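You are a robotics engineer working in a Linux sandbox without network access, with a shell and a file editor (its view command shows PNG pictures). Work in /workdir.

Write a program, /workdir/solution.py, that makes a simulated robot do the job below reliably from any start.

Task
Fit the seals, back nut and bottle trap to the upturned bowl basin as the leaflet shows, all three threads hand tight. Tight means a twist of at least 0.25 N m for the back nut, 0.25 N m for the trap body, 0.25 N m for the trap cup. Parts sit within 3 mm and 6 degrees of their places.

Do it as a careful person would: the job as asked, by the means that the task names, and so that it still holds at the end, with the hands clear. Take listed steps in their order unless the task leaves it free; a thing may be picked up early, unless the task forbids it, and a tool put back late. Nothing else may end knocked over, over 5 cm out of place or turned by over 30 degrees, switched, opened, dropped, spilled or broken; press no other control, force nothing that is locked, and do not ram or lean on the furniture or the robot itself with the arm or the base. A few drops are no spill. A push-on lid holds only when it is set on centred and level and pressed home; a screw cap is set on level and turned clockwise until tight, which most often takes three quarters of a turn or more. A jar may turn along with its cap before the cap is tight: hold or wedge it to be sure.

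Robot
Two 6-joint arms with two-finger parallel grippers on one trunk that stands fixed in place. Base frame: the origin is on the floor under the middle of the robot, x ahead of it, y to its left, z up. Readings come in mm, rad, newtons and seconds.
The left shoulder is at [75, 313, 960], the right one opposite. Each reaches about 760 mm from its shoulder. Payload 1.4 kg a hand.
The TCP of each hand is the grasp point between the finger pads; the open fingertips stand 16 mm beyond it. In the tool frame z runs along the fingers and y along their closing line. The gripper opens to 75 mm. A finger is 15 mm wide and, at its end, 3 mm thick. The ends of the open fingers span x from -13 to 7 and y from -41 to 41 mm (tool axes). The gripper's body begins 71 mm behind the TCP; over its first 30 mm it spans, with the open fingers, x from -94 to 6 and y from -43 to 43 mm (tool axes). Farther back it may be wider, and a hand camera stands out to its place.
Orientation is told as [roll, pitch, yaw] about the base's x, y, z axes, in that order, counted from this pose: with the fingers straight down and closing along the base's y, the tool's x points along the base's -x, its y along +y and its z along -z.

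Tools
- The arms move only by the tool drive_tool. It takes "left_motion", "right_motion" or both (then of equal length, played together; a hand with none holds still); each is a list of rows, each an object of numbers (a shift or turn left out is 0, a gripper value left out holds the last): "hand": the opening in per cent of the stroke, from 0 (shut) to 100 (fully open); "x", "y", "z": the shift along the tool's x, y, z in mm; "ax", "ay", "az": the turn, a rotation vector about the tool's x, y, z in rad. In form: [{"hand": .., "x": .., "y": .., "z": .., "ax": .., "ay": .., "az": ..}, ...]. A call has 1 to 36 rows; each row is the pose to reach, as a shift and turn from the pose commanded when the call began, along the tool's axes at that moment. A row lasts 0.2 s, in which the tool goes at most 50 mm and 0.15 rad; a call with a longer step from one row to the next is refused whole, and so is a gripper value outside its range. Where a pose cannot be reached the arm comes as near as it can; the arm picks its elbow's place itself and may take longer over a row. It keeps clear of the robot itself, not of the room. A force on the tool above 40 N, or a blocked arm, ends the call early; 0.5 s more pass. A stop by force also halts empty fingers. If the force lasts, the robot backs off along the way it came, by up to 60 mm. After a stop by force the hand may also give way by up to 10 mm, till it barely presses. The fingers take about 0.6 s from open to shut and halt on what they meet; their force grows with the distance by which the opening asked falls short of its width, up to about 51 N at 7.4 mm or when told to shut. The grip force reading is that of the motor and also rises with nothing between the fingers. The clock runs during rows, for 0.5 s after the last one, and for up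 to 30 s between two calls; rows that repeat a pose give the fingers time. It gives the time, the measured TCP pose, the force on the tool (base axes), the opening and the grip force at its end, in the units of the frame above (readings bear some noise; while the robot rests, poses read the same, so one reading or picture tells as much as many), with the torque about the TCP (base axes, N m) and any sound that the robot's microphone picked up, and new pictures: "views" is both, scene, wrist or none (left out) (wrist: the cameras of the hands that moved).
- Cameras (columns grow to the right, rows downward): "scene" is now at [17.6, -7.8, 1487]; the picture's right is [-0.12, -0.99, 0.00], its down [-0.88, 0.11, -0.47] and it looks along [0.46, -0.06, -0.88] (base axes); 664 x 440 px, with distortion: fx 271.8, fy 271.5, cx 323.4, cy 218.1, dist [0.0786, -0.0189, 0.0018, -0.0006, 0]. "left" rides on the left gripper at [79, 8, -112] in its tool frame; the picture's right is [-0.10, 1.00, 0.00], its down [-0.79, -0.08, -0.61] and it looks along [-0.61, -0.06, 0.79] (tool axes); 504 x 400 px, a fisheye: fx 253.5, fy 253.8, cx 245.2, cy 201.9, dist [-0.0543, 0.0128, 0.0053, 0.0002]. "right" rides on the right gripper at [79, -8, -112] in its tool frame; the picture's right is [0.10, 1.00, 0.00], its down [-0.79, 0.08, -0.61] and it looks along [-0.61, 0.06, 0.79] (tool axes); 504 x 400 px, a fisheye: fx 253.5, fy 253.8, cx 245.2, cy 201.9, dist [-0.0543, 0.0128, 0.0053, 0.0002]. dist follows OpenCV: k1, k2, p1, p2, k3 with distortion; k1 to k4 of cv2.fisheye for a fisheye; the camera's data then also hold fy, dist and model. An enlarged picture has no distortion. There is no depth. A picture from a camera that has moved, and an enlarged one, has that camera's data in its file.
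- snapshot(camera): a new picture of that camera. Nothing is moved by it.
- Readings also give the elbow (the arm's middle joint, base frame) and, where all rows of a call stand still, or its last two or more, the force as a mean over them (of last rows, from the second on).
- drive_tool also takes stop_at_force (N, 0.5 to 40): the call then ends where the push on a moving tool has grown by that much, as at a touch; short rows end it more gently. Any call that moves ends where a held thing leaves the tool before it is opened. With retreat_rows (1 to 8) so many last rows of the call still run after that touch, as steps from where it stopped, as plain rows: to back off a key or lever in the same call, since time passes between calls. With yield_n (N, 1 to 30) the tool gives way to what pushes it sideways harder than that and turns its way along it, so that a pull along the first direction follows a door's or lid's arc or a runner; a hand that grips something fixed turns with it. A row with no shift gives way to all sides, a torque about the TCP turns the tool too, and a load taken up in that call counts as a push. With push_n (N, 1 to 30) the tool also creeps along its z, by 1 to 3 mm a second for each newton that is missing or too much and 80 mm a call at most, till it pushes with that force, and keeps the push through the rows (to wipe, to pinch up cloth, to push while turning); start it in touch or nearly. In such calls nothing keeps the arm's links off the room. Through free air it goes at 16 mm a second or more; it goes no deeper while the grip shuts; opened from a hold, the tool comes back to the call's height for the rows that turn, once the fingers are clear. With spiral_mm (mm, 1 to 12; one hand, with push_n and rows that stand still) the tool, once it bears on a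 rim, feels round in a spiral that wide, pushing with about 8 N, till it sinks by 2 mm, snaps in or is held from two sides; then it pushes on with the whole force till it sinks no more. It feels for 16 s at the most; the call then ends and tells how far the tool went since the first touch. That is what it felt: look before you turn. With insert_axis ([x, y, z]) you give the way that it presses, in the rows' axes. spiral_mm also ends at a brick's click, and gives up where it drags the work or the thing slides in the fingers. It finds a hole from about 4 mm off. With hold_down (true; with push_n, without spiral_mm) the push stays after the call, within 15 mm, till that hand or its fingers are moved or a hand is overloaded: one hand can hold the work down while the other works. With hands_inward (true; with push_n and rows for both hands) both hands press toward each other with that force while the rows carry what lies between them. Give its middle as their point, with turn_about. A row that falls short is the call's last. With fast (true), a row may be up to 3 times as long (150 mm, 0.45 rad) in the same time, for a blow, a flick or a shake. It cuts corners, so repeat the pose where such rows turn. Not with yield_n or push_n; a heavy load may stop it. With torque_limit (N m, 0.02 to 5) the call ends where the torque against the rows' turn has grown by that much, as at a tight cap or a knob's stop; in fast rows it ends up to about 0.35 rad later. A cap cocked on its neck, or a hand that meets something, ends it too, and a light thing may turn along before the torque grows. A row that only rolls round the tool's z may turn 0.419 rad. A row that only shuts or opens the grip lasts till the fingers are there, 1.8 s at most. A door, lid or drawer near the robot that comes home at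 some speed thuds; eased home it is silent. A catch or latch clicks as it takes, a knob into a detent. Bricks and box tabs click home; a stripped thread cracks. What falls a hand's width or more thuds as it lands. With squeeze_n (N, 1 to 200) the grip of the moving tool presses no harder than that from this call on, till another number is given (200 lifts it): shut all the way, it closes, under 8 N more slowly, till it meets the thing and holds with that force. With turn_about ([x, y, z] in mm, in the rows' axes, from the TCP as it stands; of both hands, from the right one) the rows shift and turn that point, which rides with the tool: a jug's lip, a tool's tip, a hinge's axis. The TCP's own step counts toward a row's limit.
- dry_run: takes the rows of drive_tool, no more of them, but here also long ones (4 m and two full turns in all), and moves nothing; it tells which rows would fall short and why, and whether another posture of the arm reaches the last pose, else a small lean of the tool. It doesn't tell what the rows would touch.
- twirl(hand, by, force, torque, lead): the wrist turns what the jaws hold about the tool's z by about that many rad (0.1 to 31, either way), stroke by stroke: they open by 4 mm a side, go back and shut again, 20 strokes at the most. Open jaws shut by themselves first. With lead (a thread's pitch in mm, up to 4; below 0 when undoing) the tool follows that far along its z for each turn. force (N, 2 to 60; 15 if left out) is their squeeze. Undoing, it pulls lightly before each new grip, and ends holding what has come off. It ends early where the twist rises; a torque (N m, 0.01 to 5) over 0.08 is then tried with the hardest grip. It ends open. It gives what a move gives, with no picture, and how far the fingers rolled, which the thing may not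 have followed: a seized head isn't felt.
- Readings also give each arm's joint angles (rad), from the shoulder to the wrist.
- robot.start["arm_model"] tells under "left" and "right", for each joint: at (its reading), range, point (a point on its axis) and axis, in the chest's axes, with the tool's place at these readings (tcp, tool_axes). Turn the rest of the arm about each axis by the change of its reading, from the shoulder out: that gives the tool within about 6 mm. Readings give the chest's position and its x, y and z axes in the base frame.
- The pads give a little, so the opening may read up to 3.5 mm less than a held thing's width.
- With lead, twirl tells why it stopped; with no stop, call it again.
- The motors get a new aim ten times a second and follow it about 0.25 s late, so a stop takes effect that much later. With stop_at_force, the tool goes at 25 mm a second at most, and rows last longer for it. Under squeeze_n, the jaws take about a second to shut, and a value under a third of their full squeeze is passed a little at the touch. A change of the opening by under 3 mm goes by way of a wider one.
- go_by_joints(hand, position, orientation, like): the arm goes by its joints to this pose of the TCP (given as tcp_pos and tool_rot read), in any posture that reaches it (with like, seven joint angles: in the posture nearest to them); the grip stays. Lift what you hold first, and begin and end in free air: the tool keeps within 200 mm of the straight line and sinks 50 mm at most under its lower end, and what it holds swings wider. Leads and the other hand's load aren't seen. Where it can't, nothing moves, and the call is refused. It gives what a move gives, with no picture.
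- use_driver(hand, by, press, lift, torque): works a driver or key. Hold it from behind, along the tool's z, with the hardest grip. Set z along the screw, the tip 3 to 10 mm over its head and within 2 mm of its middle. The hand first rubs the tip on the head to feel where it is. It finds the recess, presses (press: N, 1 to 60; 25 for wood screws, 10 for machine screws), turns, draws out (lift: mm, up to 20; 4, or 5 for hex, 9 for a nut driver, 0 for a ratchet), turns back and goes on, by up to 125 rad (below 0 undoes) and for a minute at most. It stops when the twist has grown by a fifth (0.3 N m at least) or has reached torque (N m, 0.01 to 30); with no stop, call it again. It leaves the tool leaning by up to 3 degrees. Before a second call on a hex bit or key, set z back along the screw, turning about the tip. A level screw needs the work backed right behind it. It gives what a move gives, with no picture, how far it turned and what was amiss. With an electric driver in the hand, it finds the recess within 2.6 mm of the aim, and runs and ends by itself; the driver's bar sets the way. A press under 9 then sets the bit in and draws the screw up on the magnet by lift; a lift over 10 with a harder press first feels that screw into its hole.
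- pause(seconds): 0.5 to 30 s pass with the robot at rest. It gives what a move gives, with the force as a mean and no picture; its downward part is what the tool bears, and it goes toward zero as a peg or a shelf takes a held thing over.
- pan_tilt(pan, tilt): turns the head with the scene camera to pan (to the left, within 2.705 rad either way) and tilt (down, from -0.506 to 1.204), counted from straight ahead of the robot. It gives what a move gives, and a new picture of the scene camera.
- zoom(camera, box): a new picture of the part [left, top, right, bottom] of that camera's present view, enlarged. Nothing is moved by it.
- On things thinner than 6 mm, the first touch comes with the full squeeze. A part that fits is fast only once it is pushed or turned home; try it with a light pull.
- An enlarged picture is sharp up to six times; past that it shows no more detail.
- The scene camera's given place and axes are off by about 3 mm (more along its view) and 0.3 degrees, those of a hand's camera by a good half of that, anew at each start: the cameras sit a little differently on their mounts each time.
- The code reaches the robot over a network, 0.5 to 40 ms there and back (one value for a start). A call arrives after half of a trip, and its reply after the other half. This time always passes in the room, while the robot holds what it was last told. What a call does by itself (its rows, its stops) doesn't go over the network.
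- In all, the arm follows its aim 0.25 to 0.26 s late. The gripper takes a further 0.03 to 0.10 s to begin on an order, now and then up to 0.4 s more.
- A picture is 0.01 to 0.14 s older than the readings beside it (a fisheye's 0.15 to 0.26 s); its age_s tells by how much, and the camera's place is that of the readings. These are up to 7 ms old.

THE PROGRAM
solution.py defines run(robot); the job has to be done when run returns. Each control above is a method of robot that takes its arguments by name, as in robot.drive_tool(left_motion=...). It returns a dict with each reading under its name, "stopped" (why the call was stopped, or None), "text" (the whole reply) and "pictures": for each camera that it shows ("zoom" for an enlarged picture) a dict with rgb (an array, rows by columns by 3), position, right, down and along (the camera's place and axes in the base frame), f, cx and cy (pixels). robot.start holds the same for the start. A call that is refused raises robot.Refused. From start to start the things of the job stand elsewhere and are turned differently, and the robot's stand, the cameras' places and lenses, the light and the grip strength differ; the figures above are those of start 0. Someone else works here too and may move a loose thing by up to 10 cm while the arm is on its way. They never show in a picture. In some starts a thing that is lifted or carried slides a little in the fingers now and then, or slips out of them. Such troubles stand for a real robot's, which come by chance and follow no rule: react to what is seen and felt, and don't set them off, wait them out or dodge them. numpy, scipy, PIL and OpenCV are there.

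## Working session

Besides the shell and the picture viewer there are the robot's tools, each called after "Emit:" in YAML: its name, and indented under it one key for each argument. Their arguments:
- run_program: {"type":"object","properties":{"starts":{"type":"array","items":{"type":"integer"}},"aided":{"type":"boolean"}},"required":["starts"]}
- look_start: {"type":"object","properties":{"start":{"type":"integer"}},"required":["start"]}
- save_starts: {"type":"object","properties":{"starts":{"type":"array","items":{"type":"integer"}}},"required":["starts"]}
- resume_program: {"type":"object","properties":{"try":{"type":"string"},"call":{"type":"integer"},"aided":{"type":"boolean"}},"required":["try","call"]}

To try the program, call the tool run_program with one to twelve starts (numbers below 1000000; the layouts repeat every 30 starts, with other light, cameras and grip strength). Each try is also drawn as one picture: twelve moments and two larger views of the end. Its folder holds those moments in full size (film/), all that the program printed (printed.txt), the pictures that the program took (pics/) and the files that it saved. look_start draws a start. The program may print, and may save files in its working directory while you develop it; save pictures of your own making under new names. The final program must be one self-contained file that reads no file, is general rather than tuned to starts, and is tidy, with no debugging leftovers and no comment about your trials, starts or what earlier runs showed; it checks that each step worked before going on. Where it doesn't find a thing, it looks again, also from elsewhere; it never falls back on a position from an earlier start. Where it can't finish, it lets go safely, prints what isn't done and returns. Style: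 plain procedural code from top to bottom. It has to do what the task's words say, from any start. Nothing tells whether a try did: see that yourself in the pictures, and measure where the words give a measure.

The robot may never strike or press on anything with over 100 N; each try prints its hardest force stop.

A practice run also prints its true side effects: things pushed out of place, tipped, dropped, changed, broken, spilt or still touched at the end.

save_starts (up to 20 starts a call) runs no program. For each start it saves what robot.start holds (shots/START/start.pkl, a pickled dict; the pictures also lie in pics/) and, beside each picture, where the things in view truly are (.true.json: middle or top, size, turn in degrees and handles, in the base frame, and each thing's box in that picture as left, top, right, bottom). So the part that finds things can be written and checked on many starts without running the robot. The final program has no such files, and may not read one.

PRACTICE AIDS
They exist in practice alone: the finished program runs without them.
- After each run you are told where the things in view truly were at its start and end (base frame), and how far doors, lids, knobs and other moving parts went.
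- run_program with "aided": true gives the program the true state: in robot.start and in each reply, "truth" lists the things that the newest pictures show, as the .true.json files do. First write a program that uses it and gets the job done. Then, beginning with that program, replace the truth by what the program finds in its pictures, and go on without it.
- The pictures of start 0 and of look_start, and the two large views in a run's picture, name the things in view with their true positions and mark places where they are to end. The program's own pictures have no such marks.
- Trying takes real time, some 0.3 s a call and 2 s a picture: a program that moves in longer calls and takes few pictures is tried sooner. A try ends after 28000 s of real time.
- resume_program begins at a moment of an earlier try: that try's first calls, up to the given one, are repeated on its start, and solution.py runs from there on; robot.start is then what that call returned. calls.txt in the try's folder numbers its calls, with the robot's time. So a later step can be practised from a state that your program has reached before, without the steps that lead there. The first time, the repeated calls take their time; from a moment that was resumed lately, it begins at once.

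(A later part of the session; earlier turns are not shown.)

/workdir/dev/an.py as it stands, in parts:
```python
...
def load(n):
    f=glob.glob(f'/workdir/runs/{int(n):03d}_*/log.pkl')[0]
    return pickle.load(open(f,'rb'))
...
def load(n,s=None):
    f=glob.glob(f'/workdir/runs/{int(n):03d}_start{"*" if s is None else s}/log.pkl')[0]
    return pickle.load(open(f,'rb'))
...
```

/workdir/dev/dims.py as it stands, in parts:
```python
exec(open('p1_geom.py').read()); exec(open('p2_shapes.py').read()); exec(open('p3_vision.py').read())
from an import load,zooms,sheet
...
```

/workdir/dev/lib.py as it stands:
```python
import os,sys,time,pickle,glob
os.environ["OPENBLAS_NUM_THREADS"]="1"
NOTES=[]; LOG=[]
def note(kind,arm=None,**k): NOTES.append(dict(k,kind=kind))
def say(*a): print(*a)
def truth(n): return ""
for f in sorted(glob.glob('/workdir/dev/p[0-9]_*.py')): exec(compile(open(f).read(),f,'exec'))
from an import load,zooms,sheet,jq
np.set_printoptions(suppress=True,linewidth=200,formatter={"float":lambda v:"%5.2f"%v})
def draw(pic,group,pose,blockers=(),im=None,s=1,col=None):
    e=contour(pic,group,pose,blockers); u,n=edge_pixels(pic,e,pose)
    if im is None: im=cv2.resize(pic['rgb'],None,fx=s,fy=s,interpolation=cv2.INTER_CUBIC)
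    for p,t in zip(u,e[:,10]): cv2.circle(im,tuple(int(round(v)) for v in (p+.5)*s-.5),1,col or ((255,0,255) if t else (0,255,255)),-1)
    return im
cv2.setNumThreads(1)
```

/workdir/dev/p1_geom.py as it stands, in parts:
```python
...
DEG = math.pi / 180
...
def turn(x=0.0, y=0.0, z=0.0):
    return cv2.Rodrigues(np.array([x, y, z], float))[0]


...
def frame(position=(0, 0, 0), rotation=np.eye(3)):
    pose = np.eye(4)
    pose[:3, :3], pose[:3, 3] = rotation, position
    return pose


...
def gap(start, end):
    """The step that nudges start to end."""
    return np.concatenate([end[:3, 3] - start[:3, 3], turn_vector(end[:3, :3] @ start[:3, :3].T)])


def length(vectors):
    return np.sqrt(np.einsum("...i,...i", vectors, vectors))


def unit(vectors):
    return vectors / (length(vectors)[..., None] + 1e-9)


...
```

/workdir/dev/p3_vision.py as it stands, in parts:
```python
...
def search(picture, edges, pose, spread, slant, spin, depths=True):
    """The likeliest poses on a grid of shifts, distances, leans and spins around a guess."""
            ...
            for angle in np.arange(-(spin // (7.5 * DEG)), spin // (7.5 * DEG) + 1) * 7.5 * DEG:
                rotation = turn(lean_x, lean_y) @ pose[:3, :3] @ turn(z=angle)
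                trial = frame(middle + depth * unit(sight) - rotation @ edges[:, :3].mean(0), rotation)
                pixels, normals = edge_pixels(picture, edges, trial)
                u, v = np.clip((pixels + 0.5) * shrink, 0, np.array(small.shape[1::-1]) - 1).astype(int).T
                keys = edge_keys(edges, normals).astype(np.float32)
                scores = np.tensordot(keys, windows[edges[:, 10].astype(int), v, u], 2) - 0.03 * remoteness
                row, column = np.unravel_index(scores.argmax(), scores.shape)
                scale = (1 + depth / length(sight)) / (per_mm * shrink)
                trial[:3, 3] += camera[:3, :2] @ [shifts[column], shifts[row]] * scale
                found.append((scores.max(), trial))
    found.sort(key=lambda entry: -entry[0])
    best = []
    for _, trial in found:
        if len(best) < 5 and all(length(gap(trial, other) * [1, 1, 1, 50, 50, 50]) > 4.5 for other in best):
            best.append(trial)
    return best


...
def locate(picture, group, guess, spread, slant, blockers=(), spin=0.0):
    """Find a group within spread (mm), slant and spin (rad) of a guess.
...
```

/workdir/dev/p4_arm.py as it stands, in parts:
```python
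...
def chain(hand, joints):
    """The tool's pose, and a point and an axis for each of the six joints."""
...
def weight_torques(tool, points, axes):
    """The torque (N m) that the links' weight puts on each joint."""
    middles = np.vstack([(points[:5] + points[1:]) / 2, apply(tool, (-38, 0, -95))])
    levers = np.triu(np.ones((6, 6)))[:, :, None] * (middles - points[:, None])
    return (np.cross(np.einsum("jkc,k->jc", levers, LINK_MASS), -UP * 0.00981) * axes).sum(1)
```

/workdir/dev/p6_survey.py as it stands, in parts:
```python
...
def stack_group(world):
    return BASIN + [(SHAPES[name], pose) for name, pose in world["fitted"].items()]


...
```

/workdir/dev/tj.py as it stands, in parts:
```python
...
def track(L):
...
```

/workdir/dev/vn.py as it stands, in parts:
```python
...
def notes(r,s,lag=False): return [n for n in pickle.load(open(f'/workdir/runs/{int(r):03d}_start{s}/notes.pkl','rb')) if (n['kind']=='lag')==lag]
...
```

Emit:
run_program:
  starts: [193,181,199,209,190,204,206,194,218,227,223,211]
  aided: true

```text
start 193: the program ran to its end; ended at 274 s after 151 calls; force stops 0; side effects: none; picture: runs/027_start193/film.png
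truly, at the start (base frame, mm): thick seal middle [502.0, 477.0, 729.0], turned -97.0 degrees; slip washer middle [617.0, 346.0, 742.0], turned -123.0 degrees; stepped washer middle [576.0, 283.0, 745.0], turned -123.0 degrees; dip tube middle [483.0, -125.0, 756.0], turned -80.0 degrees; cup seal middle [535.0, 220.0, 742.0], turned -123.0 degrees; back nut middle [749.0, 221.0, 731.0], turned -75.0 degrees; trap body middle [548.0, -247.0, 758.0], turned 109.0 degrees; trap cup middle [699.0, -193.0, 751.0], turned 17.0 degrees; washer board middle [576.0, 283.0, 732.0], turned -123.0 degrees
truly, at the end (base frame, mm): thick seal middle [635.0, 0.0, 804.0], turned -148.0 degrees; slip washer middle [635.0, 0.0, 810.0], turned -175.0 degrees; stepped washer middle [576.0, 283.0, 745.0], turned -123.0 degrees; dip tube middle [483.0, -125.0, 756.0], turned -80.0 degrees; cup seal middle [535.0, 220.0, 742.0], turned -123.0 degrees; back nut middle [635.0, 0.0, 825.0], turned -120.0 degrees; trap body middle [548.0, -247.0, 758.0], turned 109.0 degrees; trap cup middle [699.0, -193.0, 751.0], turned 17.0 degrees
All parts are seen in their seats, and all three threads were felt to be tight.

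start 181: the program ran to its end; ended at 355 s after 184 calls; force stops 0; side effects: none; picture: runs/027_start181/film.png
truly, at the start (base frame, mm): thick seal middle [693.0, 251.0, 729.0], turned 141.0 degrees; slip washer middle [438.0, 249.0, 742.0], turned -80.0 degrees; stepped washer middle [451.0, 175.0, 745.0], turned -80.0 degrees; dip tube middle [648.0, -455.0, 756.0], turned -11.0 degrees; cup seal middle [464.0, 102.0, 742.0], turned -80.0 degrees; back nut middle [355.0, -138.0, 731.0], turned -86.0 degrees; trap body middle [461.0, -448.0, 758.0], turned 115.0 degrees; trap cup middle [578.0, -390.0, 751.0], turned -117.0 degrees; washer board middle [451.0, 175.0, 732.0], turned -80.0 degrees; bowl basin middle [535.0, -150.0, 782.0], turned -90.0 degrees
truly, at the end (base frame, mm): thick seal middle [535.0, -150.0, 804.0], turned 102.0 degrees; slip washer middle [535.0, -150.0, 810.0], turned -86.0 degrees; stepped washer middle [451.0, 175.0, 745.0], turned -80.0 degrees; dip tube middle [648.0, -455.0, 756.0], turned -11.0 degrees; cup seal middle [464.0, 102.0, 742.0], turned -80.0 degrees; back nut middle [535.0, -150.0, 825.0], turned -70.0 degrees; trap body middle [461.0, -448.0, 758.0], turned 115.0 degrees; trap cup middle [578.0, -390.0, 751.0], turned -117.0 degrees
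Trying to fit the back nut: it isn't where it lay.
All parts are seen in their seats, and all three threads were felt to be tight.

start 199: the program ran to its end; ended at 289 s after 153 calls; force stops 0; side effects: none; picture: runs/027_start199/film.png
truly, at the start (base frame, mm): thick seal middle [665.0, 129.0, 729.0], turned -163.0 degrees; slip washer middle [508.0, 212.0, 742.0], turned -96.0 degrees; stepped washer middle [501.0, 137.0, 745.0], turned -96.0 degrees; dip tube middle [654.0, -325.0, 756.0], turned -148.0 degrees; cup seal middle [494.0, 63.0, 742.0], turned -96.0 degrees; back nut middle [355.0, -16.0, 731.0], turned 150.0 degrees; trap body middle [546.0, -368.0, 758.0], turned -51.0 degrees; trap cup middle [594.0, -539.0, 751.0], turned -151.0 degrees
truly, at the end (base frame, mm): thick seal middle [535.0, -150.0, 804.0], turned -144.0 degrees; slip washer middle [535.0, -150.0, 810.0], turned -86.0 degrees; stepped washer middle [501.0, 137.0, 745.0], turned -96.0 degrees; dip tube middle [654.0, -325.0, 756.0], turned -148.0 degrees; cup seal middle [494.0, 63.0, 742.0], turned -96.0 degrees; back nut middle [535.0, -150.0, 825.0], turned 109.0 degrees; trap body middle [546.0, -368.0, 758.0], turned -51.0 degrees; trap cup middle [594.0, -539.0, 751.0], turned -151.0 degrees
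All parts are seen in their seats, and all three threads were felt to be tight.

start 209: the program ran to its end; ended at 378 s after 191 calls; force stops 0; side effects: none; picture: runs/027_start209/film.png
truly, at the start (base frame, mm): thick seal middle [412.0, 195.0, 729.0], turned -64.0 degrees; slip washer middle [212.0, 258.0, 742.0], turned -46.0 degrees; stepped washer middle [264.0, 204.0, 745.0], turned -46.0 degrees; dip tube middle [358.0, -77.0, 756.0], turned -135.0 degrees; cup seal middle [316.0, 150.0, 742.0], turned -46.0 degrees; back nut middle [284.0, 37.0, 731.0], turned 126.0 degrees; trap cup middle [684.0, -262.0, 751.0], turned -130.0 degrees; washer board middle [264.0, 204.0, 732.0], turned -46.0 degrees; bowl basin middle [520.0, 25.0, 782.0], turned -45.0 degrees
truly, at the end (base frame, mm): thick seal middle [520.0, 26.0, 804.0], turned -94.0 degrees; slip washer middle [520.0, 26.0, 810.0], turned 26.0 degrees; stepped washer middle [263.0, 203.0, 745.0], turned -46.0 degrees; dip tube middle [358.0, -77.0, 756.0], turned -135.0 degrees; cup seal middle [315.0, 149.0, 742.0], turned -46.0 degrees; back nut middle [520.0, 25.0, 825.0], turned 179.0 degrees; trap body middle [699.0, -133.0, 758.0], turned -178.0 degrees; trap cup middle [684.0, -262.0, 751.0], turned -130.0 degrees; washer board middle [263.0, 203.0, 732.0], turned -46.0 degrees
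Trying to fit the slip washer: the arm can't get there.
All parts are seen in their seats, and all three threads were felt to be tight.

start 190: the program ran to its end; ended at 437 s after 186 calls; force stops 0; side effects: none; picture: runs/027_start190/film.png
truly, at the start (base frame, mm): thick seal middle [557.0, 237.0, 729.0], turned -32.0 degrees; slip washer middle [364.0, 186.0, 742.0], turned -84.0 degrees; stepped washer middle [372.0, 112.0, 745.0], turned -84.0 degrees; dip tube middle [566.0, -576.0, 756.0], turned -81.0 degrees; cup seal middle [380.0, 37.0, 742.0], turned -84.0 degrees; back nut middle [669.0, 86.0, 731.0], turned 125.0 degrees; trap body middle [541.0, -482.0, 758.0], turned 88.0 degrees; trap cup middle [637.0, -430.0, 751.0], turned 104.0 degrees; washer board middle [372.0, 112.0, 732.0], turned -84.0 degrees
truly, at the end (base frame, mm): thick seal middle [535.0, -149.0, 804.0], turned -63.0 degrees; slip washer middle [534.0, -150.0, 810.0], turned -126.0 degrees; stepped washer middle [378.0, 97.0, 745.0], turned -90.0 degrees; dip tube middle [566.0, -576.0, 756.0], turned -81.0 degrees; cup seal middle [380.0, 38.0, 742.0], turned -84.0 degrees; back nut middle [535.0, -150.0, 825.0], turned 107.0 degrees; trap body middle [541.0, -482.0, 758.0], turned 88.0 degrees; trap cup middle [637.0, -430.0, 751.0], turned 104.0 degrees
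Trying to fit the slip washer: it isn't where it lay.
All parts are seen in their seats, and all three threads were felt to be tight.

start 204: the program ran to its end; ended at 281 s after 136 calls; force stops 0; side effects: none; picture: runs/027_start204/film.png
truly, at the start (base frame, mm): thick seal middle [639.0, 74.0, 729.0], turned 6.0 degrees; slip washer middle [395.0, 280.0, 742.0], turned -72.0 degrees; stepped washer middle [418.0, 209.0, 745.0], turned -72.0 degrees; dip tube middle [680.0, -308.0, 756.0], turned -86.0 degrees; cup seal middle [441.0, 138.0, 742.0], turned -72.0 degrees; back nut middle [545.0, 132.0, 731.0], turned -12.0 degrees; trap body middle [423.0, -328.0, 758.0], turned -140.0 degrees; trap cup middle [459.0, -477.0, 751.0], turned -65.0 degrees; bowl basin middle [535.0, -100.0, 782.0], turned -90.0 degrees; washer board middle [418.0, 209.0, 732.0], turned -72.0 degrees
truly, at the end (base frame, mm): thick seal middle [534.0, -99.0, 804.0], turned -14.0 degrees; slip washer middle [534.0, -100.0, 810.0], turned -85.0 degrees; stepped washer middle [418.0, 209.0, 745.0], turned -72.0 degrees; dip tube middle [680.0, -308.0, 756.0], turned -86.0 degrees; cup seal middle [441.0, 138.0, 742.0], turned -72.0 degrees; back nut middle [535.0, -100.0, 825.0], turned -71.0 degrees; trap body middle [423.0, -328.0, 758.0], turned -140.0 degrees; trap cup middle [459.0, -477.0, 751.0], turned -65.0 degrees; washer board middle [418.0, 209.0, 732.0], turned -72.0 degrees
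All parts are seen in their seats, and all three threads were felt to be tight.

start 206: the program ran to its end; ended at 344 s after 173 calls; force stops 0; side effects: none; picture: runs/027_start206/film.png
truly, at the start (base frame, mm): thick seal middle [582.0, 129.0, 729.0], turned -167.0 degrees; slip washer middle [392.0, 269.0, 742.0], turned -69.0 degrees; stepped washer middle [419.0, 199.0, 745.0], turned -69.0 degrees; dip tube middle [490.0, -278.0, 756.0], turned 9.0 degrees; cup seal middle [446.0, 129.0, 742.0], turned -69.0 degrees; back nut middle [358.0, -158.0, 731.0], turned -65.0 degrees; trap body middle [500.0, -438.0, 758.0], turned 48.0 degrees; trap cup middle [565.0, -306.0, 751.0], turned -71.0 degrees; bowl basin middle [535.0, -100.0, 782.0], turned -90.0 degrees; washer board middle [419.0, 199.0, 732.0], turned -69.0 degrees
truly, at the end (base frame, mm): thick seal middle [535.0, -100.0, 804.0], turned -168.0 degrees; slip washer middle [535.0, -100.0, 810.0], turned -86.0 degrees; stepped washer middle [419.0, 199.0, 745.0], turned -69.0 degrees; dip tube middle [490.0, -278.0, 756.0], turned 9.0 degrees; cup seal middle [446.0, 129.0, 742.0], turned -69.0 degrees; back nut middle [535.0, -100.0, 825.0], turned -10.0 degrees; trap body middle [500.0, -438.0, 758.0], turned 48.0 degrees; trap cup middle [565.0, -306.0, 751.0], turned -71.0 degrees; washer board middle [419.0, 199.0, 732.0], turned -69.0 degrees
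Trying to fit the back nut: it isn't where it lay.
All parts are seen in their seats, and all three threads were felt to be tight.

start 194: the program ran to its end; ended at 455 s after 221 calls; force stops 0; side effects: none; picture: runs/027_start194/film.png
truly, at the start (base frame, mm): thick seal middle [515.0, 323.0, 729.0], turned -178.0 degrees; slip washer middle [558.0, 196.0, 742.0], turned -100.0 degrees; stepped washer middle [545.0, 122.0, 745.0], turned -100.0 degrees; dip tube middle [662.0, -445.0, 756.0], turned 115.0 degrees; cup seal middle [532.0, 48.0, 742.0], turned -100.0 degrees; back nut middle [711.0, 217.0, 731.0], turned 2.0 degrees; trap body middle [587.0, -355.0, 758.0], turned 115.0 degrees; trap cup middle [471.0, -381.0, 751.0], turned 179.0 degrees; bowl basin middle [585.0, -150.0, 782.0], turned -90.0 degrees; washer board middle [545.0, 122.0, 732.0], turned -100.0 degrees
truly, at the end (base frame, mm): thick seal middle [584.0, -150.0, 804.0], turned -178.0 degrees; slip washer middle [585.0, -150.0, 810.0], turned -96.0 degrees; stepped washer middle [545.0, 122.0, 745.0], turned -100.0 degrees; dip tube middle [662.0, -445.0, 756.0], turned 115.0 degrees; cup seal middle [532.0, 48.0, 742.0], turned -100.0 degrees; back nut middle [585.0, -150.0, 825.0], turned -10.0 degrees; trap body middle [587.0, -355.0, 758.0], turned 115.0 degrees; trap cup middle [471.0, -381.0, 751.0], turned 179.0 degrees
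Trying to fit the thick seal: it isn't where it lay.
All parts are seen in their seats, and all three threads were felt to be tight.

start 218: the program ran to its end; ended at 296 s after 156 calls; force stops 0; side effects: none; picture: runs/027_start218/film.png
truly, at the start (base frame, mm): thick seal middle [715.0, 174.0, 729.0], turned -74.0 degrees; slip washer middle [575.0, 309.0, 742.0], turned -103.0 degrees; stepped washer middle [558.0, 236.0, 745.0], turned -103.0 degrees; dip tube middle [438.0, -467.0, 756.0], turned 45.0 degrees; cup seal middle [541.0, 163.0, 742.0], turned -103.0 degrees; back nut middle [438.0, 223.0, 731.0], turned -127.0 degrees; trap body middle [479.0, -330.0, 758.0], turned 71.0 degrees; trap cup middle [621.0, -327.0, 751.0], turned -42.0 degrees; bowl basin middle [585.0, -100.0, 782.0], turned -90.0 degrees
truly, at the end (base frame, mm): thick seal middle [584.0, -99.0, 804.0], turned -115.0 degrees; slip washer middle [585.0, -100.0, 810.0], turned -86.0 degrees; stepped washer middle [558.0, 236.0, 745.0], turned -103.0 degrees; dip tube middle [438.0, -467.0, 756.0], turned 45.0 degrees; cup seal middle [541.0, 163.0, 742.0], turned -103.0 degrees; back nut middle [584.0, -100.0, 825.0], turned 170.0 degrees; trap body middle [479.0, -330.0, 758.0], turned 71.0 degrees; trap cup middle [621.0, -327.0, 751.0], turned -42.0 degrees
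All parts are seen in their seats, and all three threads were felt to be tight.

start 227: the program ran to its end; ended at 259 s after 140 calls; force stops 0; side effects: none; picture: runs/027_start227/film.png
truly, at the start (base frame, mm): thick seal middle [763.0, 285.0, 729.0], turned 71.0 degrees; slip washer middle [465.0, 325.0, 742.0], turned -98.0 degrees; stepped washer middle [454.0, 251.0, 745.0], turned -98.0 degrees; dip tube middle [502.0, -290.0, 756.0], turned 68.0 degrees; cup seal middle [443.0, 177.0, 742.0], turned -98.0 degrees; back nut middle [590.0, 195.0, 731.0], turned -63.0 degrees; trap body middle [409.0, -413.0, 758.0], turned -105.0 degrees; trap cup middle [588.0, -274.0, 751.0], turned -66.0 degrees; bowl basin middle [535.0, -50.0, 782.0], turned -90.0 degrees; washer board middle [454.0, 251.0, 732.0], turned -98.0 degrees
truly, at the end (base frame, mm): thick seal middle [535.0, -49.0, 804.0], turned 31.0 degrees; slip washer middle [535.0, -50.0, 810.0], turned 175.0 degrees; stepped washer middle [454.0, 251.0, 745.0], turned -98.0 degrees; dip tube middle [502.0, -290.0, 756.0], turned 68.0 degrees; cup seal middle [443.0, 177.0, 742.0], turned -98.0 degrees; back nut middle [535.0, -50.0, 825.0], turned -71.0 degrees; trap body middle [409.0, -413.0, 758.0], turned -105.0 degrees; trap cup middle [588.0, -274.0, 751.0], turned -66.0 degrees; washer board middle [454.0, 251.0, 732.0], turned -98.0 degrees
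All parts are seen in their seats, and all three threads were felt to be tight.

start 223: the program ran to its end; ended at 253 s after 138 calls; force stops 0; side effects: none; picture: runs/027_start223/film.png
truly, at the start (base frame, mm): thick seal middle [502.0, 477.0, 729.0], turned -97.0 degrees; slip washer middle [617.0, 346.0, 742.0], turned -123.0 degrees; stepped washer middle [576.0, 283.0, 745.0], turned -123.0 degrees; dip tube middle [483.0, -125.0, 756.0], turned -80.0 degrees; cup seal middle [535.0, 220.0, 742.0], turned -123.0 degrees; back nut middle [749.0, 221.0, 731.0], turned -75.0 degrees; trap body middle [548.0, -247.0, 758.0], turned 109.0 degrees; trap cup middle [699.0, -193.0, 751.0], turned 17.0 degrees; washer board middle [576.0, 283.0, 732.0], turned -123.0 degrees; bowl basin middle [635.0, 0.0, 782.0], turned -90.0 degrees
truly, at the end (base frame, mm): thick seal middle [635.0, 0.0, 804.0], turned -147.0 degrees; slip washer middle [635.0, 0.0, 810.0], turned -175.0 degrees; stepped washer middle [576.0, 283.0, 745.0], turned -123.0 degrees; dip tube middle [483.0, -125.0, 756.0], turned -80.0 degrees; cup seal middle [535.0, 220.0, 742.0], turned -123.0 degrees; back nut middle [635.0, 0.0, 825.0], turned -120.0 degrees; trap body middle [548.0, -247.0, 758.0], turned 109.0 degrees; trap cup middle [699.0, -193.0, 751.0], turned 17.0 degrees
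All parts are seen in their seats, and all three threads were felt to be tight.

start 211: the program ran to its end; ended at 306 s after 154 calls; force stops 0; side effects: none; picture: runs/027_start211/film.png
truly, at the start (base frame, mm): thick seal middle [693.0, 251.0, 729.0], turned 141.0 degrees; slip washer middle [438.0, 249.0, 742.0], turned -80.0 degrees; stepped washer middle [451.0, 175.0, 745.0], turned -80.0 degrees; dip tube middle [648.0, -455.0, 756.0], turned -11.0 degrees; cup seal middle [464.0, 102.0, 742.0], turned -80.0 degrees; back nut middle [355.0, -138.0, 731.0], turned -86.0 degrees; trap body middle [461.0, -448.0, 758.0], turned 115.0 degrees; trap cup middle [578.0, -390.0, 751.0], turned -117.0 degrees; washer board middle [451.0, 175.0, 732.0], turned -80.0 degrees; bowl basin middle [535.0, -150.0, 782.0], turned -90.0 degrees
truly, at the end (base frame, mm): thick seal middle [535.0, -150.0, 804.0], turned 101.0 degrees; slip washer middle [535.0, -150.0, 810.0], turned -86.0 degrees; stepped washer middle [451.0, 175.0, 745.0], turned -80.0 degrees; dip tube middle [648.0, -455.0, 756.0], turned -11.0 degrees; cup seal middle [464.0, 102.0, 742.0], turned -80.0 degrees; back nut middle [535.0, -150.0, 825.0], turned -69.0 degrees; trap body middle [461.0, -448.0, 758.0], turned 115.0 degrees; trap cup middle [578.0, -390.0, 751.0], turned -117.0 degrees
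All parts are seen in their seats, and all three threads were felt to be tight.
```

```bash
cd /workdir/runs && cat > ../dev/sm.py <<'E'
import glob,re,sys
rows={}
for f in sorted(sum([glob.glob(f'/workdir/runs/{r}_*/trace.txt') for r in sys.argv[1].split(',')],[])):
    cur=None; run=f.split('/')[-2].replace('_start',':')
    for l in open(f):
        m=re.match(r'\S+ \S+ \S+ # (thick seal|slip washer|back nut|stepped washer|trap body|dip tube|cup seal|trap cup) (\S+) (left|right) \[(.*)\]',l)
        if m:
            cur=dict(run=run,name=m[1],hand=m[3],t=m[4].split(),ev=[]); rows.setdefault(m[1],[]).append(cur)
        elif '##' in l: cur=None
        elif cur and ' sink ' in l:
            w=l.split(); cur['ev'].append(f"{float(w[4]):.0f}:{float(w[6]):.0f}")
        elif cur and ' put ' in l:
            m=re.search(r'put \[(\S+) (\S+) (\S+)\] (\S+)',l); cur['ev'].append(f"({float(m[1]):.1f},{float(m[2]):.1f},{float(m[3]):.0f},{float(m[4]):.0f}°)")
        elif cur and 'hanging' in l: cur['ev'].append('HANG')
        if 'FAR' in l or ' far ' in l or 'STOP' in l and 'torque' not in l: print(run,l.strip()[:200])
for n in rows:
    if len(sys.argv)>2 and n.split()[-1] not in sys.argv[2:] and n.split()[0] not in sys.argv[2:]: continue
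    print(n)
    for c in rows[n]:
        if c['ev']: print('  ',c['run'],c['hand'][0],c['t'][0][:-3],' '.join(c['ev'])[:200])
E
python3 ../dev/sm.py 027; sed -n '/# slip washer/,/## done/p' 027_start190/trace.txt | cut -c1-250 | head -50
```

```text
027:190 244s c78 n26   far [-9.65 -3.91 4.55]
027:206 114s c55 n15   far [1.89 -1.29 12.90]
027:209 212s c101 n32 STOP None ['left hand out of reach, approached as far as the arm can: row 16 (row 16: joint 4 at its end (1 is at the shoulder); short by 16.0 mm and 0.052 rad)']
027:218 241s c122 n35   far [1.23 3.04 9.49]
027:223 45s c18 n2   far [1.39 -2.46 10.00]
027:223 194s c101 n32   far [4.78 -1.01 11.13]
thick seal
   027:181 l 47 0:106 0:99 0:89 0:78 0:78 (0.0,0.9,78,1°)
   027:190 l 47 0:111 1:106 0:95 0:85 0:79 0:78 (-1.6,1.3,81,1°)
   027:193 l 47 0:110 1:103 0:96 0:83 0:80 (-0.6,0.8,81,0°)
   027:194 r 30 0:109 1:106 0:97 0:85 0:78 0:77 (0.2,0.6,78,1°)
   027:199 l 50 0:106 0:107 1:106 0:97 0:88 0:79 0:79 (0.5,0.3,78,1°)
   027:204 l 40 0:104 0:95 0:87 0:79 0:76 (-1.1,0.8,76,1°)
   027:206 l 40 0:111 1:111 2:102 0:93 0:84 0:79 0:79 (-0.2,0.8,80,2°)
   027:209 l 30 0:106 0:106 0:97 0:87 0:78 0:76 (-0.8,0.9,77,1°)
   027:211 l 47 0:109 0:107 1:106 0:98 0:89 0:77 0:78 (-0.8,0.6,76,0°)
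   027:218 l 45 0:107 0:105 0:95 0:86 0:76 (-1.6,0.4,76,1°)
   027:223 l 47 0:105 0:96 0:88 0:81 0:78 0:79 (-0.2,0.9,79,0°)
   027:227 l 52 0:108 0:106 0:107 1:105 0:95 0:85 0:78 0:77 (-0.7,0.6,77,0°)
slip washer
   027:181 l 50 0:111 1:107 0:106 0:98 0:92 0:90 0:90 (0.7,1.1,90,1°)
   027:190 r 30 0:112 1:107 0:106 1:105 0:96 0:90 0:90 (-1.0,0.6,88,1°)
   027:193 l 47 0:109 0:108 1:105 0:97 0:92 0:91 (0.1,0.8,92,1°)
   027:194 l 55 0:110 0:106 0:105 0:98 0:91 0:92 (0.8,0.7,91,1°)
   027:199 l 50 0:109 1:104 0:97 0:93 0:92 (-0.1,0.6,94,1°)
   027:204 l 42 0:112 1:108 0:108 1:105 0:99 0:90 0:90 (-1.4,0.5,91,1°)
   027:206 l 42 0:112 1:107 0:104 0:95 0:92 0:89 (-1.0,0.6,91,2°)
   027:209 l 30 0:108 0:109 1:105 0:96 0:88 0:88 (-0.5,0.9,88,0°)
   027:211 l 50 0:112 1:108 0:107 1:105 0:98 0:91 0:90 0:90 (-0.4,1.4,89,1°)
   027:218 l 50 0:106 0:107 1:104 0:96 0:92 0:93 (-0.4,1.1,91,1°)
   027:223 l 47 0:109 0:109 1:108 2:100 0:94 0:94 (0.6,0.2,96,2°)
   027:227 l 35 0:105 0:97 0:92 0:92 (0.3,1.0,92,1°)
back nut
   027:181 r 30 0:102 0:94 0:95 1:94 2:94 3:93 (-0.4,0.1,94,1°)
   027:190 l 50 0:101 0:97 0:96 1:94 0:95 1:94 0:95 1:93 (-1.0,0.4,94,0°)
   027:193 l 55 0:97 0:93 (-2.2,-1.9,93,3°)
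   027:194 r 30 0:103 0:96 0:96 1:93 (-0.1,-0.2,94,0°)
   027:199 r 30 0:102 0:94 0:93 (-0.3,-0.1,94,0°)
   027:204 l 42 0:104 0:95 0:94 1:93 (-0.9,0.4,94,1°)
   027:206 r 30 0:102 0:94 0:95 1:94 0:94 1:94 2:94 3:94 (-0.0,-0.0,94,0°)
   027:209 l 30 0:104 0:95 0:94 1:94 2:93 (-0.3,0.1,94,0°)
   027:211 r 30 0:101 0:94 0:94 1:93 (-0.1,-0.0,94,0°)
   027:218 r 47 0:111 1:101 0:93 (-1.3,-0.3,94,0°)
   027:223 l 55 0:100 0:95 0:95 1:94 2:95 3:92 (-1.0,0.1,94,0°)
   027:227 l 35 0:97 0:93 (-0.6,0.2,94,2°)
210s c70 n24 # slip washer 0.81 right [30.00 60.58 20.00]
210s c70 n24   travel left [230.43 500.25 1006.00] 2 37.12
224s c72 n24   travel right [532.35 -150.43 918.22] 1 59.00
230s c74 n24   fingers [2.41 0.66 -0.48] 0.97
230s c75 n25   stack [-9.80 -2.34 -8.80] [0.94 3.39 -0.49] 0.76
230s c75 n25   travel right [532.59 -147.65 918.22] 1 61.83
238s c77 n26   stack [0.36 -0.37 2.24] [-0.35 -0.01 -0.57] 0.83
238s c77 n26   travel right [534.87 -150.91 918.02] 1 59.75
244s c78 n26   far [-9.65 -3.91 4.55]
244s c79 n27   stack [-14.76 -0.77 -12.16] [0.64 1.53 0.18] 0.37
244s c79 n28   stack [-17.95 -3.53 -11.57] [-0.72 3.26 -0.28] 0.74
244s c79 n28   travel right [364.21 185.09 793.11] 3 42.15
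251s c81 n29   part slip washer [-4.73 17.62 -0.01] [0.24 0.28 0.00] 0.14 T[365.0, 187.0] z15 yaw-84 tilt0
251s c81 n29 ## FAILED fit slip washer it isn't where it lay
255s c85 n29   travel right [230.43 -500.25 1006.00] 3 40.53
265s c96 n31 survey 0.10 [534.98 -149.43 726.50] [('slip wa', array([366.00, 189.00, 742.00]), 0.76), ('back nu', array([671.00, 87.00, 727.00]), 0.92), ('stepped', array([379.00, 98.00, 742.00]), 0.76), ('trap bo', array([546.00, -482.00, 727.00]), 
265s c96 n31 # slip washer 0.81 right [30.00 60.78 20.00]
265s c96 n31   travel right [364.22 185.36 792.86] 3 39.85
293s c99 n32   part slip washer [2.75 -0.87 14.74] [1.31 -0.60 -0.00] 0.85 T[365.0, 187.0] z15 yaw-84 tilt0
295s c101 n33   part slip washer [-1.59 1.62 0.16] [0.15 -0.11 -0.00] 0.90 T[365.0, 187.0] z15 yaw-84 tilt0
301s c105 n33   grip 55.20 59.10
304s c107 n34   held [-1.92 0.04 -0.34] [0.04 -0.23 -0.03] 0.89 55.20
304s c107 n34   travel right [529.45 -151.69 876.43] 7 44.08
310s c109 n35   stack [0.40 1.75 1.33] [-0.49 -0.10 0.20] 0.75
310s c109 n36   held [-0.09 0.04 0.23] [0.03 -0.14 -0.02] 0.85 55.20
322s c118 n37   stack [1.74 -1.18 1.43] [-0.01 -0.03 0.14] 0.81
322s c118 n38   held [0.11 -0.06 -0.29] [0.01 0.22 -0.00] 0.83 55.20
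322s c118 n38   miss [1.97 -1.02 0.05] [0.16 -0.58 -0.04] 3.04
327s c122 n39   stack [0.11 0.50 -0.05] [0.11 -0.02 0.20] 0.80
327s c122 n40   held [0.05 -0.01 -0.04] [-0.01 0.06 0.01] 0.82 55.20
327s c122 n40   miss [0.48 0.21 0.05] [0.55 -0.29 0.17] 3.47
327s c122 n40   truth T[535.0, -150.0] z117 yaw-125 tilt1
331s c124 n40     sink 0.00 112.68 112.26
332s c125 n40     sink 1.00 112.26 106.55
334s c126 n40     sink 0.00 106.55 106.17
335s c127 n40     sink 1.00 106.17 104.53
338s c129 n40     sink 0.00 104.96 96.47
340s c130 n40     sink 0.00 96.47 90.22
341s c131 n40     sink 0.00 90.22 90.40
342s c133 n41   stack [2.45 0.62 1.65] [0.09 -0.26 0.32] 0.73
342s c133 n42   held [-0.02 0.03 0.20] [0.06 0.02 -0.03] 0.87 55.20
342s c133 n42   put [-1.00 0.59 87.55] 0.82 88.51 T[534.0, -150.0] z87 yaw-126 tilt1
345s c135 n42   travel right [531.12 -150.83 879.86] 4 37.13
348s c137 n43   stack [0.02 -0.40 0.53] [-0.28 0.08 0.08] 0.79
348s c137 n44   fitted slip washer [-0.53 -0.09 82.76] 0.04 0.82 T[534.0, -150.0] z83 yaw-126 tilt0
348s c137 n44 ## done fit slip washer T[534.0, -150.0] z83 yaw-126 tilt0
```

```bash
cd /workdir/dev && cat > mv.py <<'E'
# mv.py run : when did loose things move
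import pickle,glob,sys,numpy as np
for f in sorted(glob.glob(f'/workdir/runs/{sys.argv[1]}_start{sys.argv[2] if len(sys.argv)>2 else ""}*/log.pkl')):
    L=pickle.load(open(f,'rb')); last={}; first={}; done=set()
    for c,(n,k,r,_) in enumerate(L):
        for t in r.get('truth',[]):
            nm=t['name']; p=np.array(t['centre'])
            if nm in last and nm not in done and np.linalg.norm(p-last[nm][1])>2.5:
                if p[2]-first[nm][2]>8: done.add(nm)
                else: print(f.split('/')[-2],nm,'c%d'%last[nm][0],last[nm][1],'-> c%d'%c,p,'yaw',last[nm][2],t['yaw'],'tilt',t['tilt'])
            last[nm]=(c,p,t['yaw']); first.setdefault(nm,p)
E
python3 mv.py 027; python3 mv.py 019; python3 mv.py 018; grep -n "" ../runs/027_start190/trace.txt | sed -n 1,45p | cut -c1-160
```

```text
027_start181 back nut c120 [ 355. -138.  731.] -> c121 [378. -69. 731.] yaw -86.0 -91.0 tilt 0
027_start190 stepped washer c79 [372. 112. 745.] -> c80 [378.  97. 745.] yaw -84.0 -90.0 tilt 0
027_start206 back nut c102 [ 358. -158.  731.] -> c103 [371. -80. 731.] yaw -65.0 -61.0 tilt 0
019_start185 thick seal c19 [631. 121. 729.] -> c20 [571. 105. 729.] yaw -105.0 -105.0 tilt 0
019_start188 thick seal c20 [715. 174. 729.] -> c21 [814. 188. 729.] yaw -74.0 -80.0 tilt 0
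019_start199 cup seal c442 [494.  63. 742.] -> c443 [495.  61. 744.] yaw -96.0 -96.0 tilt 4
019_start206 back nut c129 [ 358. -158.  731.] -> c130 [ 391. -224.  731.] yaw -65.0 -69.0 tilt 0
018_start0 slip washer c56 [470. 298. 742.] -> c57 [468. 296. 742.] yaw -93.0 -93.0 tilt 0
018_start122 trap cup c522 [ 751. -444.  751.] -> c523 [ 750. -447.  752.] yaw 53.0 52.0 tilt 0
018_start122 trap cup c523 [ 750. -447.  752.] -> c524 [ 741. -445.  759.] yaw 52.0 52.0 tilt 3
018_start133 back nut c103 [749. 221. 731.] -> c104 [752. 221. 731.] yaw -75.0 -84.0 tilt 0
1:9s c14 n1 survey -0.10 [535.45 -149.30 726.76] [('trap cu', array([637.00, -430.00, 727.00]), 0.61), ('cup sea', array([381.00, 39.00, 742.00]), 0.86), ('dip 
2:9s c14 n1 # thick seal 0.57 left [47.50 -10.00 -40.00]
3:9s c14 n1   travel left [528.49 -143.46 915.67] 1 59.00
4:44s c17 n1   fingers [-0.56 -1.67 0.48] 0.95
5:44s c18 n2   stack [2.11 -29.61 23.24] [-3.17 -3.82 -0.00] 0.25
6:44s c18 n3   stack [-4.00 -26.11 32.41] [-0.93 -0.07 0.00] 0.36
7:44s c18 n3   travel left [532.34 -140.76 915.67] 1 57.68
8:76s c20 n3   fingers [0.01 0.00 -0.01] 0.96
9:76s c21 n4   stack [5.62 -34.99 18.60] [-6.07 -3.82 -0.00] 0.21
10:76s c21 n5   stack [5.15 -26.15 31.58] [-0.88 -4.00 0.00] 0.39
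11:76s c21 n5   travel left [526.91 -146.19 915.67] 1 52.12
12:106s c23 n5   fingers [0.00 -0.02 0.04] 0.94
13:106s c24 n6   stack [-3.09 -34.89 30.99] [-5.74 -2.17 -0.02] 0.46
14:106s c24 n7   stack [-13.65 -27.49 31.80] [-0.34 5.50 -0.01] 0.36
15:106s c24 n7   travel left [530.91 -141.43 915.67] 2 40.32
16:140s c26 n8   stack [10.26 -3.07 5.85] [-2.02 -3.74 -0.01] 0.86
17:140s c26 n8   travel left [527.58 -144.76 915.67] 1 41.31
18:144s c28 n9   stack [-2.28 0.05 2.27] [-1.11 -0.11 0.04] 0.85
19:144s c28 n9   travel left [552.38 239.89 781.63] 4 35.13
20:150s c30 n10   part thick seal [-15.87 4.63 -4.86] [0.04 0.04 -0.00] 0.79 T[557.0, 237.0] z0 yaw-32 tilt0
21:153s c32 n11   part thick seal [0.63 0.54 1.58] [0.10 -0.36 0.00] 0.93 T[557.0, 237.0] z0 yaw-32 tilt0
22:156s c34 n11   grip 55.80 59.10
23:159s c36 n12   held [0.29 0.01 0.06] [0.23 -0.03 -0.25] 0.86 55.80
24:159s c36 n12   travel left [529.69 -144.55 880.18] 8 31.94
25:166s c38 n13   stack [2.17 2.39 0.63] [-0.45 0.04 -0.09] 0.83
26:166s c38 n14   held [-0.05 -0.07 0.19] [0.01 0.06 -0.01] 0.82 55.80
27:175s c44 n15   stack [-2.95 -0.78 -1.00] [0.08 0.06 -0.02] 0.80
28:175s c44 n16   held [-0.01 0.03 -0.03] [-0.01 -0.01 0.02] 0.71 55.80
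29:175s c44 n16   miss [-2.80 -1.85 -0.76] [-0.37 -0.08 -0.20] 5.00
30:186s c53 n17   stack [0.46 -1.09 0.09] [-0.09 -0.11 0.06] 0.79
31:186s c53 n18   held [0.01 -0.03 -0.00] [0.01 0.06 -0.01] 0.73 55.80
32:186s c53 n18   miss [0.51 -1.09 -0.20] [-0.30 -1.05 0.56] 5.00
33:189s c56 n19   stack [0.08 -0.69 0.85] [-0.10 -0.03 0.05] 0.80
34:189s c56 n20   held [-0.05 -0.00 0.03] [-0.01 -0.07 0.01] 0.71 55.80
35:189s c56 n20   miss [-0.35 -0.28 -0.28] [-0.07 -0.82 0.63] 5.00
36:189s c56 n20   truth T[536.0, -151.0] z119 yaw-63 tilt1
37:193s c58 n20     sink 0.00 111.93 110.82
38:194s c59 n20     sink 1.00 110.82 105.84
39:197s c61 n20     sink 0.00 107.06 94.74
40:199s c62 n20     sink 0.00 94.74 85.03
41:201s c63 n20     sink 0.00 85.03 79.27
42:203s c64 n20     sink 0.00 79.27 78.29
43:203s c66 n21   stack [-1.39 0.29 -0.05] [-0.05 0.06 -0.00] 0.72
44:203s c66 n22   held [0.19 0.03 -0.27] [0.02 0.21 -0.03] 0.77 55.80
45:203s c66 n22   put [-1.56 1.28 80.67] 0.96 76 T[535.0, -149.0] z80 yaw-63 tilt1
```

```bash
cd /workdir/dev && python3 - <<'E'
s=open('p3_vision.py').read()
a='''                scale = (1 + depth / length(sight)) / (per_mm * shrink)
                trial[:3, 3] += camera[:3, :2] @ [shifts[column], shifts[row]] * scale
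                found.append((scores.max(), trial))
'''
b='''                shift = camera[:3, :2] @ [shifts[column], shifts[row]] / (per_mm * shrink)
                swing = turn(*np.cross(sight, shift) / (sight @ sight) * (len(leans) > 1))
                centre = middle + depth * unit(sight) + shift * (1 + depth / length(sight))
                found.append((scores.max(), frame(centre - swing @ rotation @ edges[:, :3].mean(0), swing @ rotation)))
'''
assert a in s
open('p3_vision.py','w').write(s.replace(a,b))
E
cat vn.py; cat > w7.py <<'E'
from tj import *
def redo(run,s,idx,widths):
    N=notes(run,s)
    for i in idx:
        n=N[i]
        for w in widths:
            t=time.time()
            seen,q,F=locate(n['pic'],stack_group({'fitted':n['fitted']}),n['guess'],w,min(.25*w,8)*DEG,[({'tint':'plain','opening':n['opening']},n['tool'])],4*DEG)
            g=gap(n['guess'],seen); print(run,s,i,w,g[:3],np.degrees(g[3:]),round(q,2),'was',round(n['q'],2),round(time.time()-t,1),flush=True)
if __name__=='__main__':
    redo('027','190',[2,4,6,27],[32,58])
    L=load('027','190'); T=track(L); N=notes('027','190')
    for c in (72,73,76,78,80):
        if T[c]: print(c,np.degrees(T[c]['read']),np.degrees(T[c]['aims'][-2]-T[c]['read']),T[c]['F'],weight_torques(*chain('right',T[c]['read'])))
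    for i in (9,13,29,35,len(N)-1): print(N[i]['hand'],np.degrees(N[i]['terms'][:12]),N[i]['terms'][12:])
E
python3 w7.py
```

```text
# vn.py run start out idx... : show notes (with overlay)
from lib import *
def notes(r,s,lag=False): return [n for n in pickle.load(open(f'/workdir/runs/{int(r):03d}_start{s}/notes.pkl','rb')) if (n['kind']=='lag')==lag]
def render(n,over=True):
    pic=n['pic']; im=pic['rgb'].copy()
    if over and 'seen' in n:
        B=[({'tint':'plain','opening':n['opening']},n['tool'])] if 'tool' in n else []
        G=stack_group({'fitted':n['fitted']}) if n['kind']=='stack' else [(SHAPES[n['name']],frame())]
        im=draw(pic,G,n['seen'],B)
        if n['kind']=='fitted': im=draw(pic,stack_group({'fitted':n['fitted']}),n['stack'],B+[(G[0][0],n['seen'])],im,col=(0,255,0))
    cv2.putText(im,f"{n.get('i')} {n['kind']} {n.get('name',n.get('tag',''))} {n.get('q',0):.2f}",(4,16),0,.55,(255,255,0),2)
    return im
if __name__=='__main__':
    N=notes(sys.argv[1],sys.argv[2])
    for i,n in enumerate(N): n['i']=i
    if len(sys.argv)==3: print(' '.join(f"{i}{n['kind'][:2]}:{n.get('name',n.get('tag',''))[:7]}" for i,n in enumerate(N))); sys.exit()
    ids=sys.argv[3:]
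    ims=[render(N[int(a.rstrip('r'))],not a.endswith('r')) for a in ids]
    sheet(ims,'a.png',3 if len(ims)<=9 else 4,1 if len(ims)<=6 else .8 if len(ims)<=9 else .7)
027 190 2 32 [ 5.98 -38.61 20.91] [-8.03 -5.82 -0.00] 0.24 was 0.25 7.0
027 190 2 58 [ 3.03 -37.40 31.90] [-7.98 -4.47  0.01] 0.4 was 0.25 24.2
027 190 4 32 [ 5.97 -45.58 22.03] [-14.66 -4.25 -0.00] 0.24 was 0.21 3.7
027 190 4 58 [ 6.71 -34.30 33.33] [-6.39 -5.13  0.05] 0.81 was 0.21 23.8
027 190 6 32 [-1.56 -36.10 30.74] [-8.26 -5.28 -0.01] 0.38 was 0.46 3.3
027 190 6 58 [ 3.89 -39.34 30.56] [-6.77 -2.79 -0.01] 0.44 was 0.46 25.5
027 190 27 32 [-17.98 -3.50 -11.55] [-0.70  3.28 -0.20] 0.75 was 0.37 3.3
027 190 27 58 [-17.98 -3.51 -11.55] [-0.70  3.28 -0.20] 0.75 was 0.37 24.0
72 [48.82  3.50 94.60 75.69 92.91 20.11] [ 0.59 -1.29  0.37  1.21  0.71  0.81] [0.6, -0.8, -0.6] [ 0.00  5.53  5.04  0.12 -0.01  0.00]
73 [17.70 38.10 68.93 48.13 88.29 -2.18] [ 0.20  0.93 -0.94 -0.87 -0.23  0.64] [-3.1, -0.5, 0.1] [ 0.00 10.40  5.53  0.58  0.01 -0.00]
76 [19.42 46.93 53.97 65.20 107.89 48.82] [ 0.39  1.50 -1.33  0.75  0.58  0.65] [-3.8, -1.6, -0.8] [ 0.00 11.04  5.27  0.33 -0.13  0.00]
78 [16.39 66.12 17.82 87.61 77.01 -50.59] [-0.52  0.81 -1.55  0.06 -0.67 -0.75] [3.5, 0.7, 0.8] [ 0.00 12.07  4.85  0.19  0.08 -0.00]
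80 [57.18 63.03 57.41 34.72 88.58  1.60] [-0.15  1.64 -0.84 -1.08  0.45  0.40] [-5.7, -7.1, 0.4] [ 0.00 12.36  5.33  0.58  0.01 -0.00]
left [ 0.86  1.67  0.40  4.02 -3.17 -1.43  0.00 -0.02  0.20  0.97 -0.17  0.00] [ 9.58 -7.05  4.62]
left [ 0.47  2.30 -0.96  5.01 -2.87 -0.80  0.00 -0.05  0.33  1.24 -0.26  0.00] [14.27 -5.25  5.09]
right [ 0.61 -2.30  1.55 -3.04  0.06 -4.18  0.00 -0.36  1.10  0.87  0.32  0.00] [-5.30  0.39 -4.15]
right [ 0.67 -2.39  0.10 -2.30  0.23 -4.15  0.00  0.06  2.10  1.33  0.34  0.00] [-4.34  1.21 -3.86]
left [ 0.43  2.24 -1.02  5.44 -2.79 -0.63  0.00 -0.11  0.53  0.86 -0.41  0.00] [14.69 -7.31  4.74]
```

```bash
cd /workdir/dev && rm -f pics/a.png ../pics/a.png; python3 vn.py 027 190 2r 3 6r 7 27r 28; ls ../pics/a.png pics/a.png 2>/dev/null
```

```text
../pics/a.png
```

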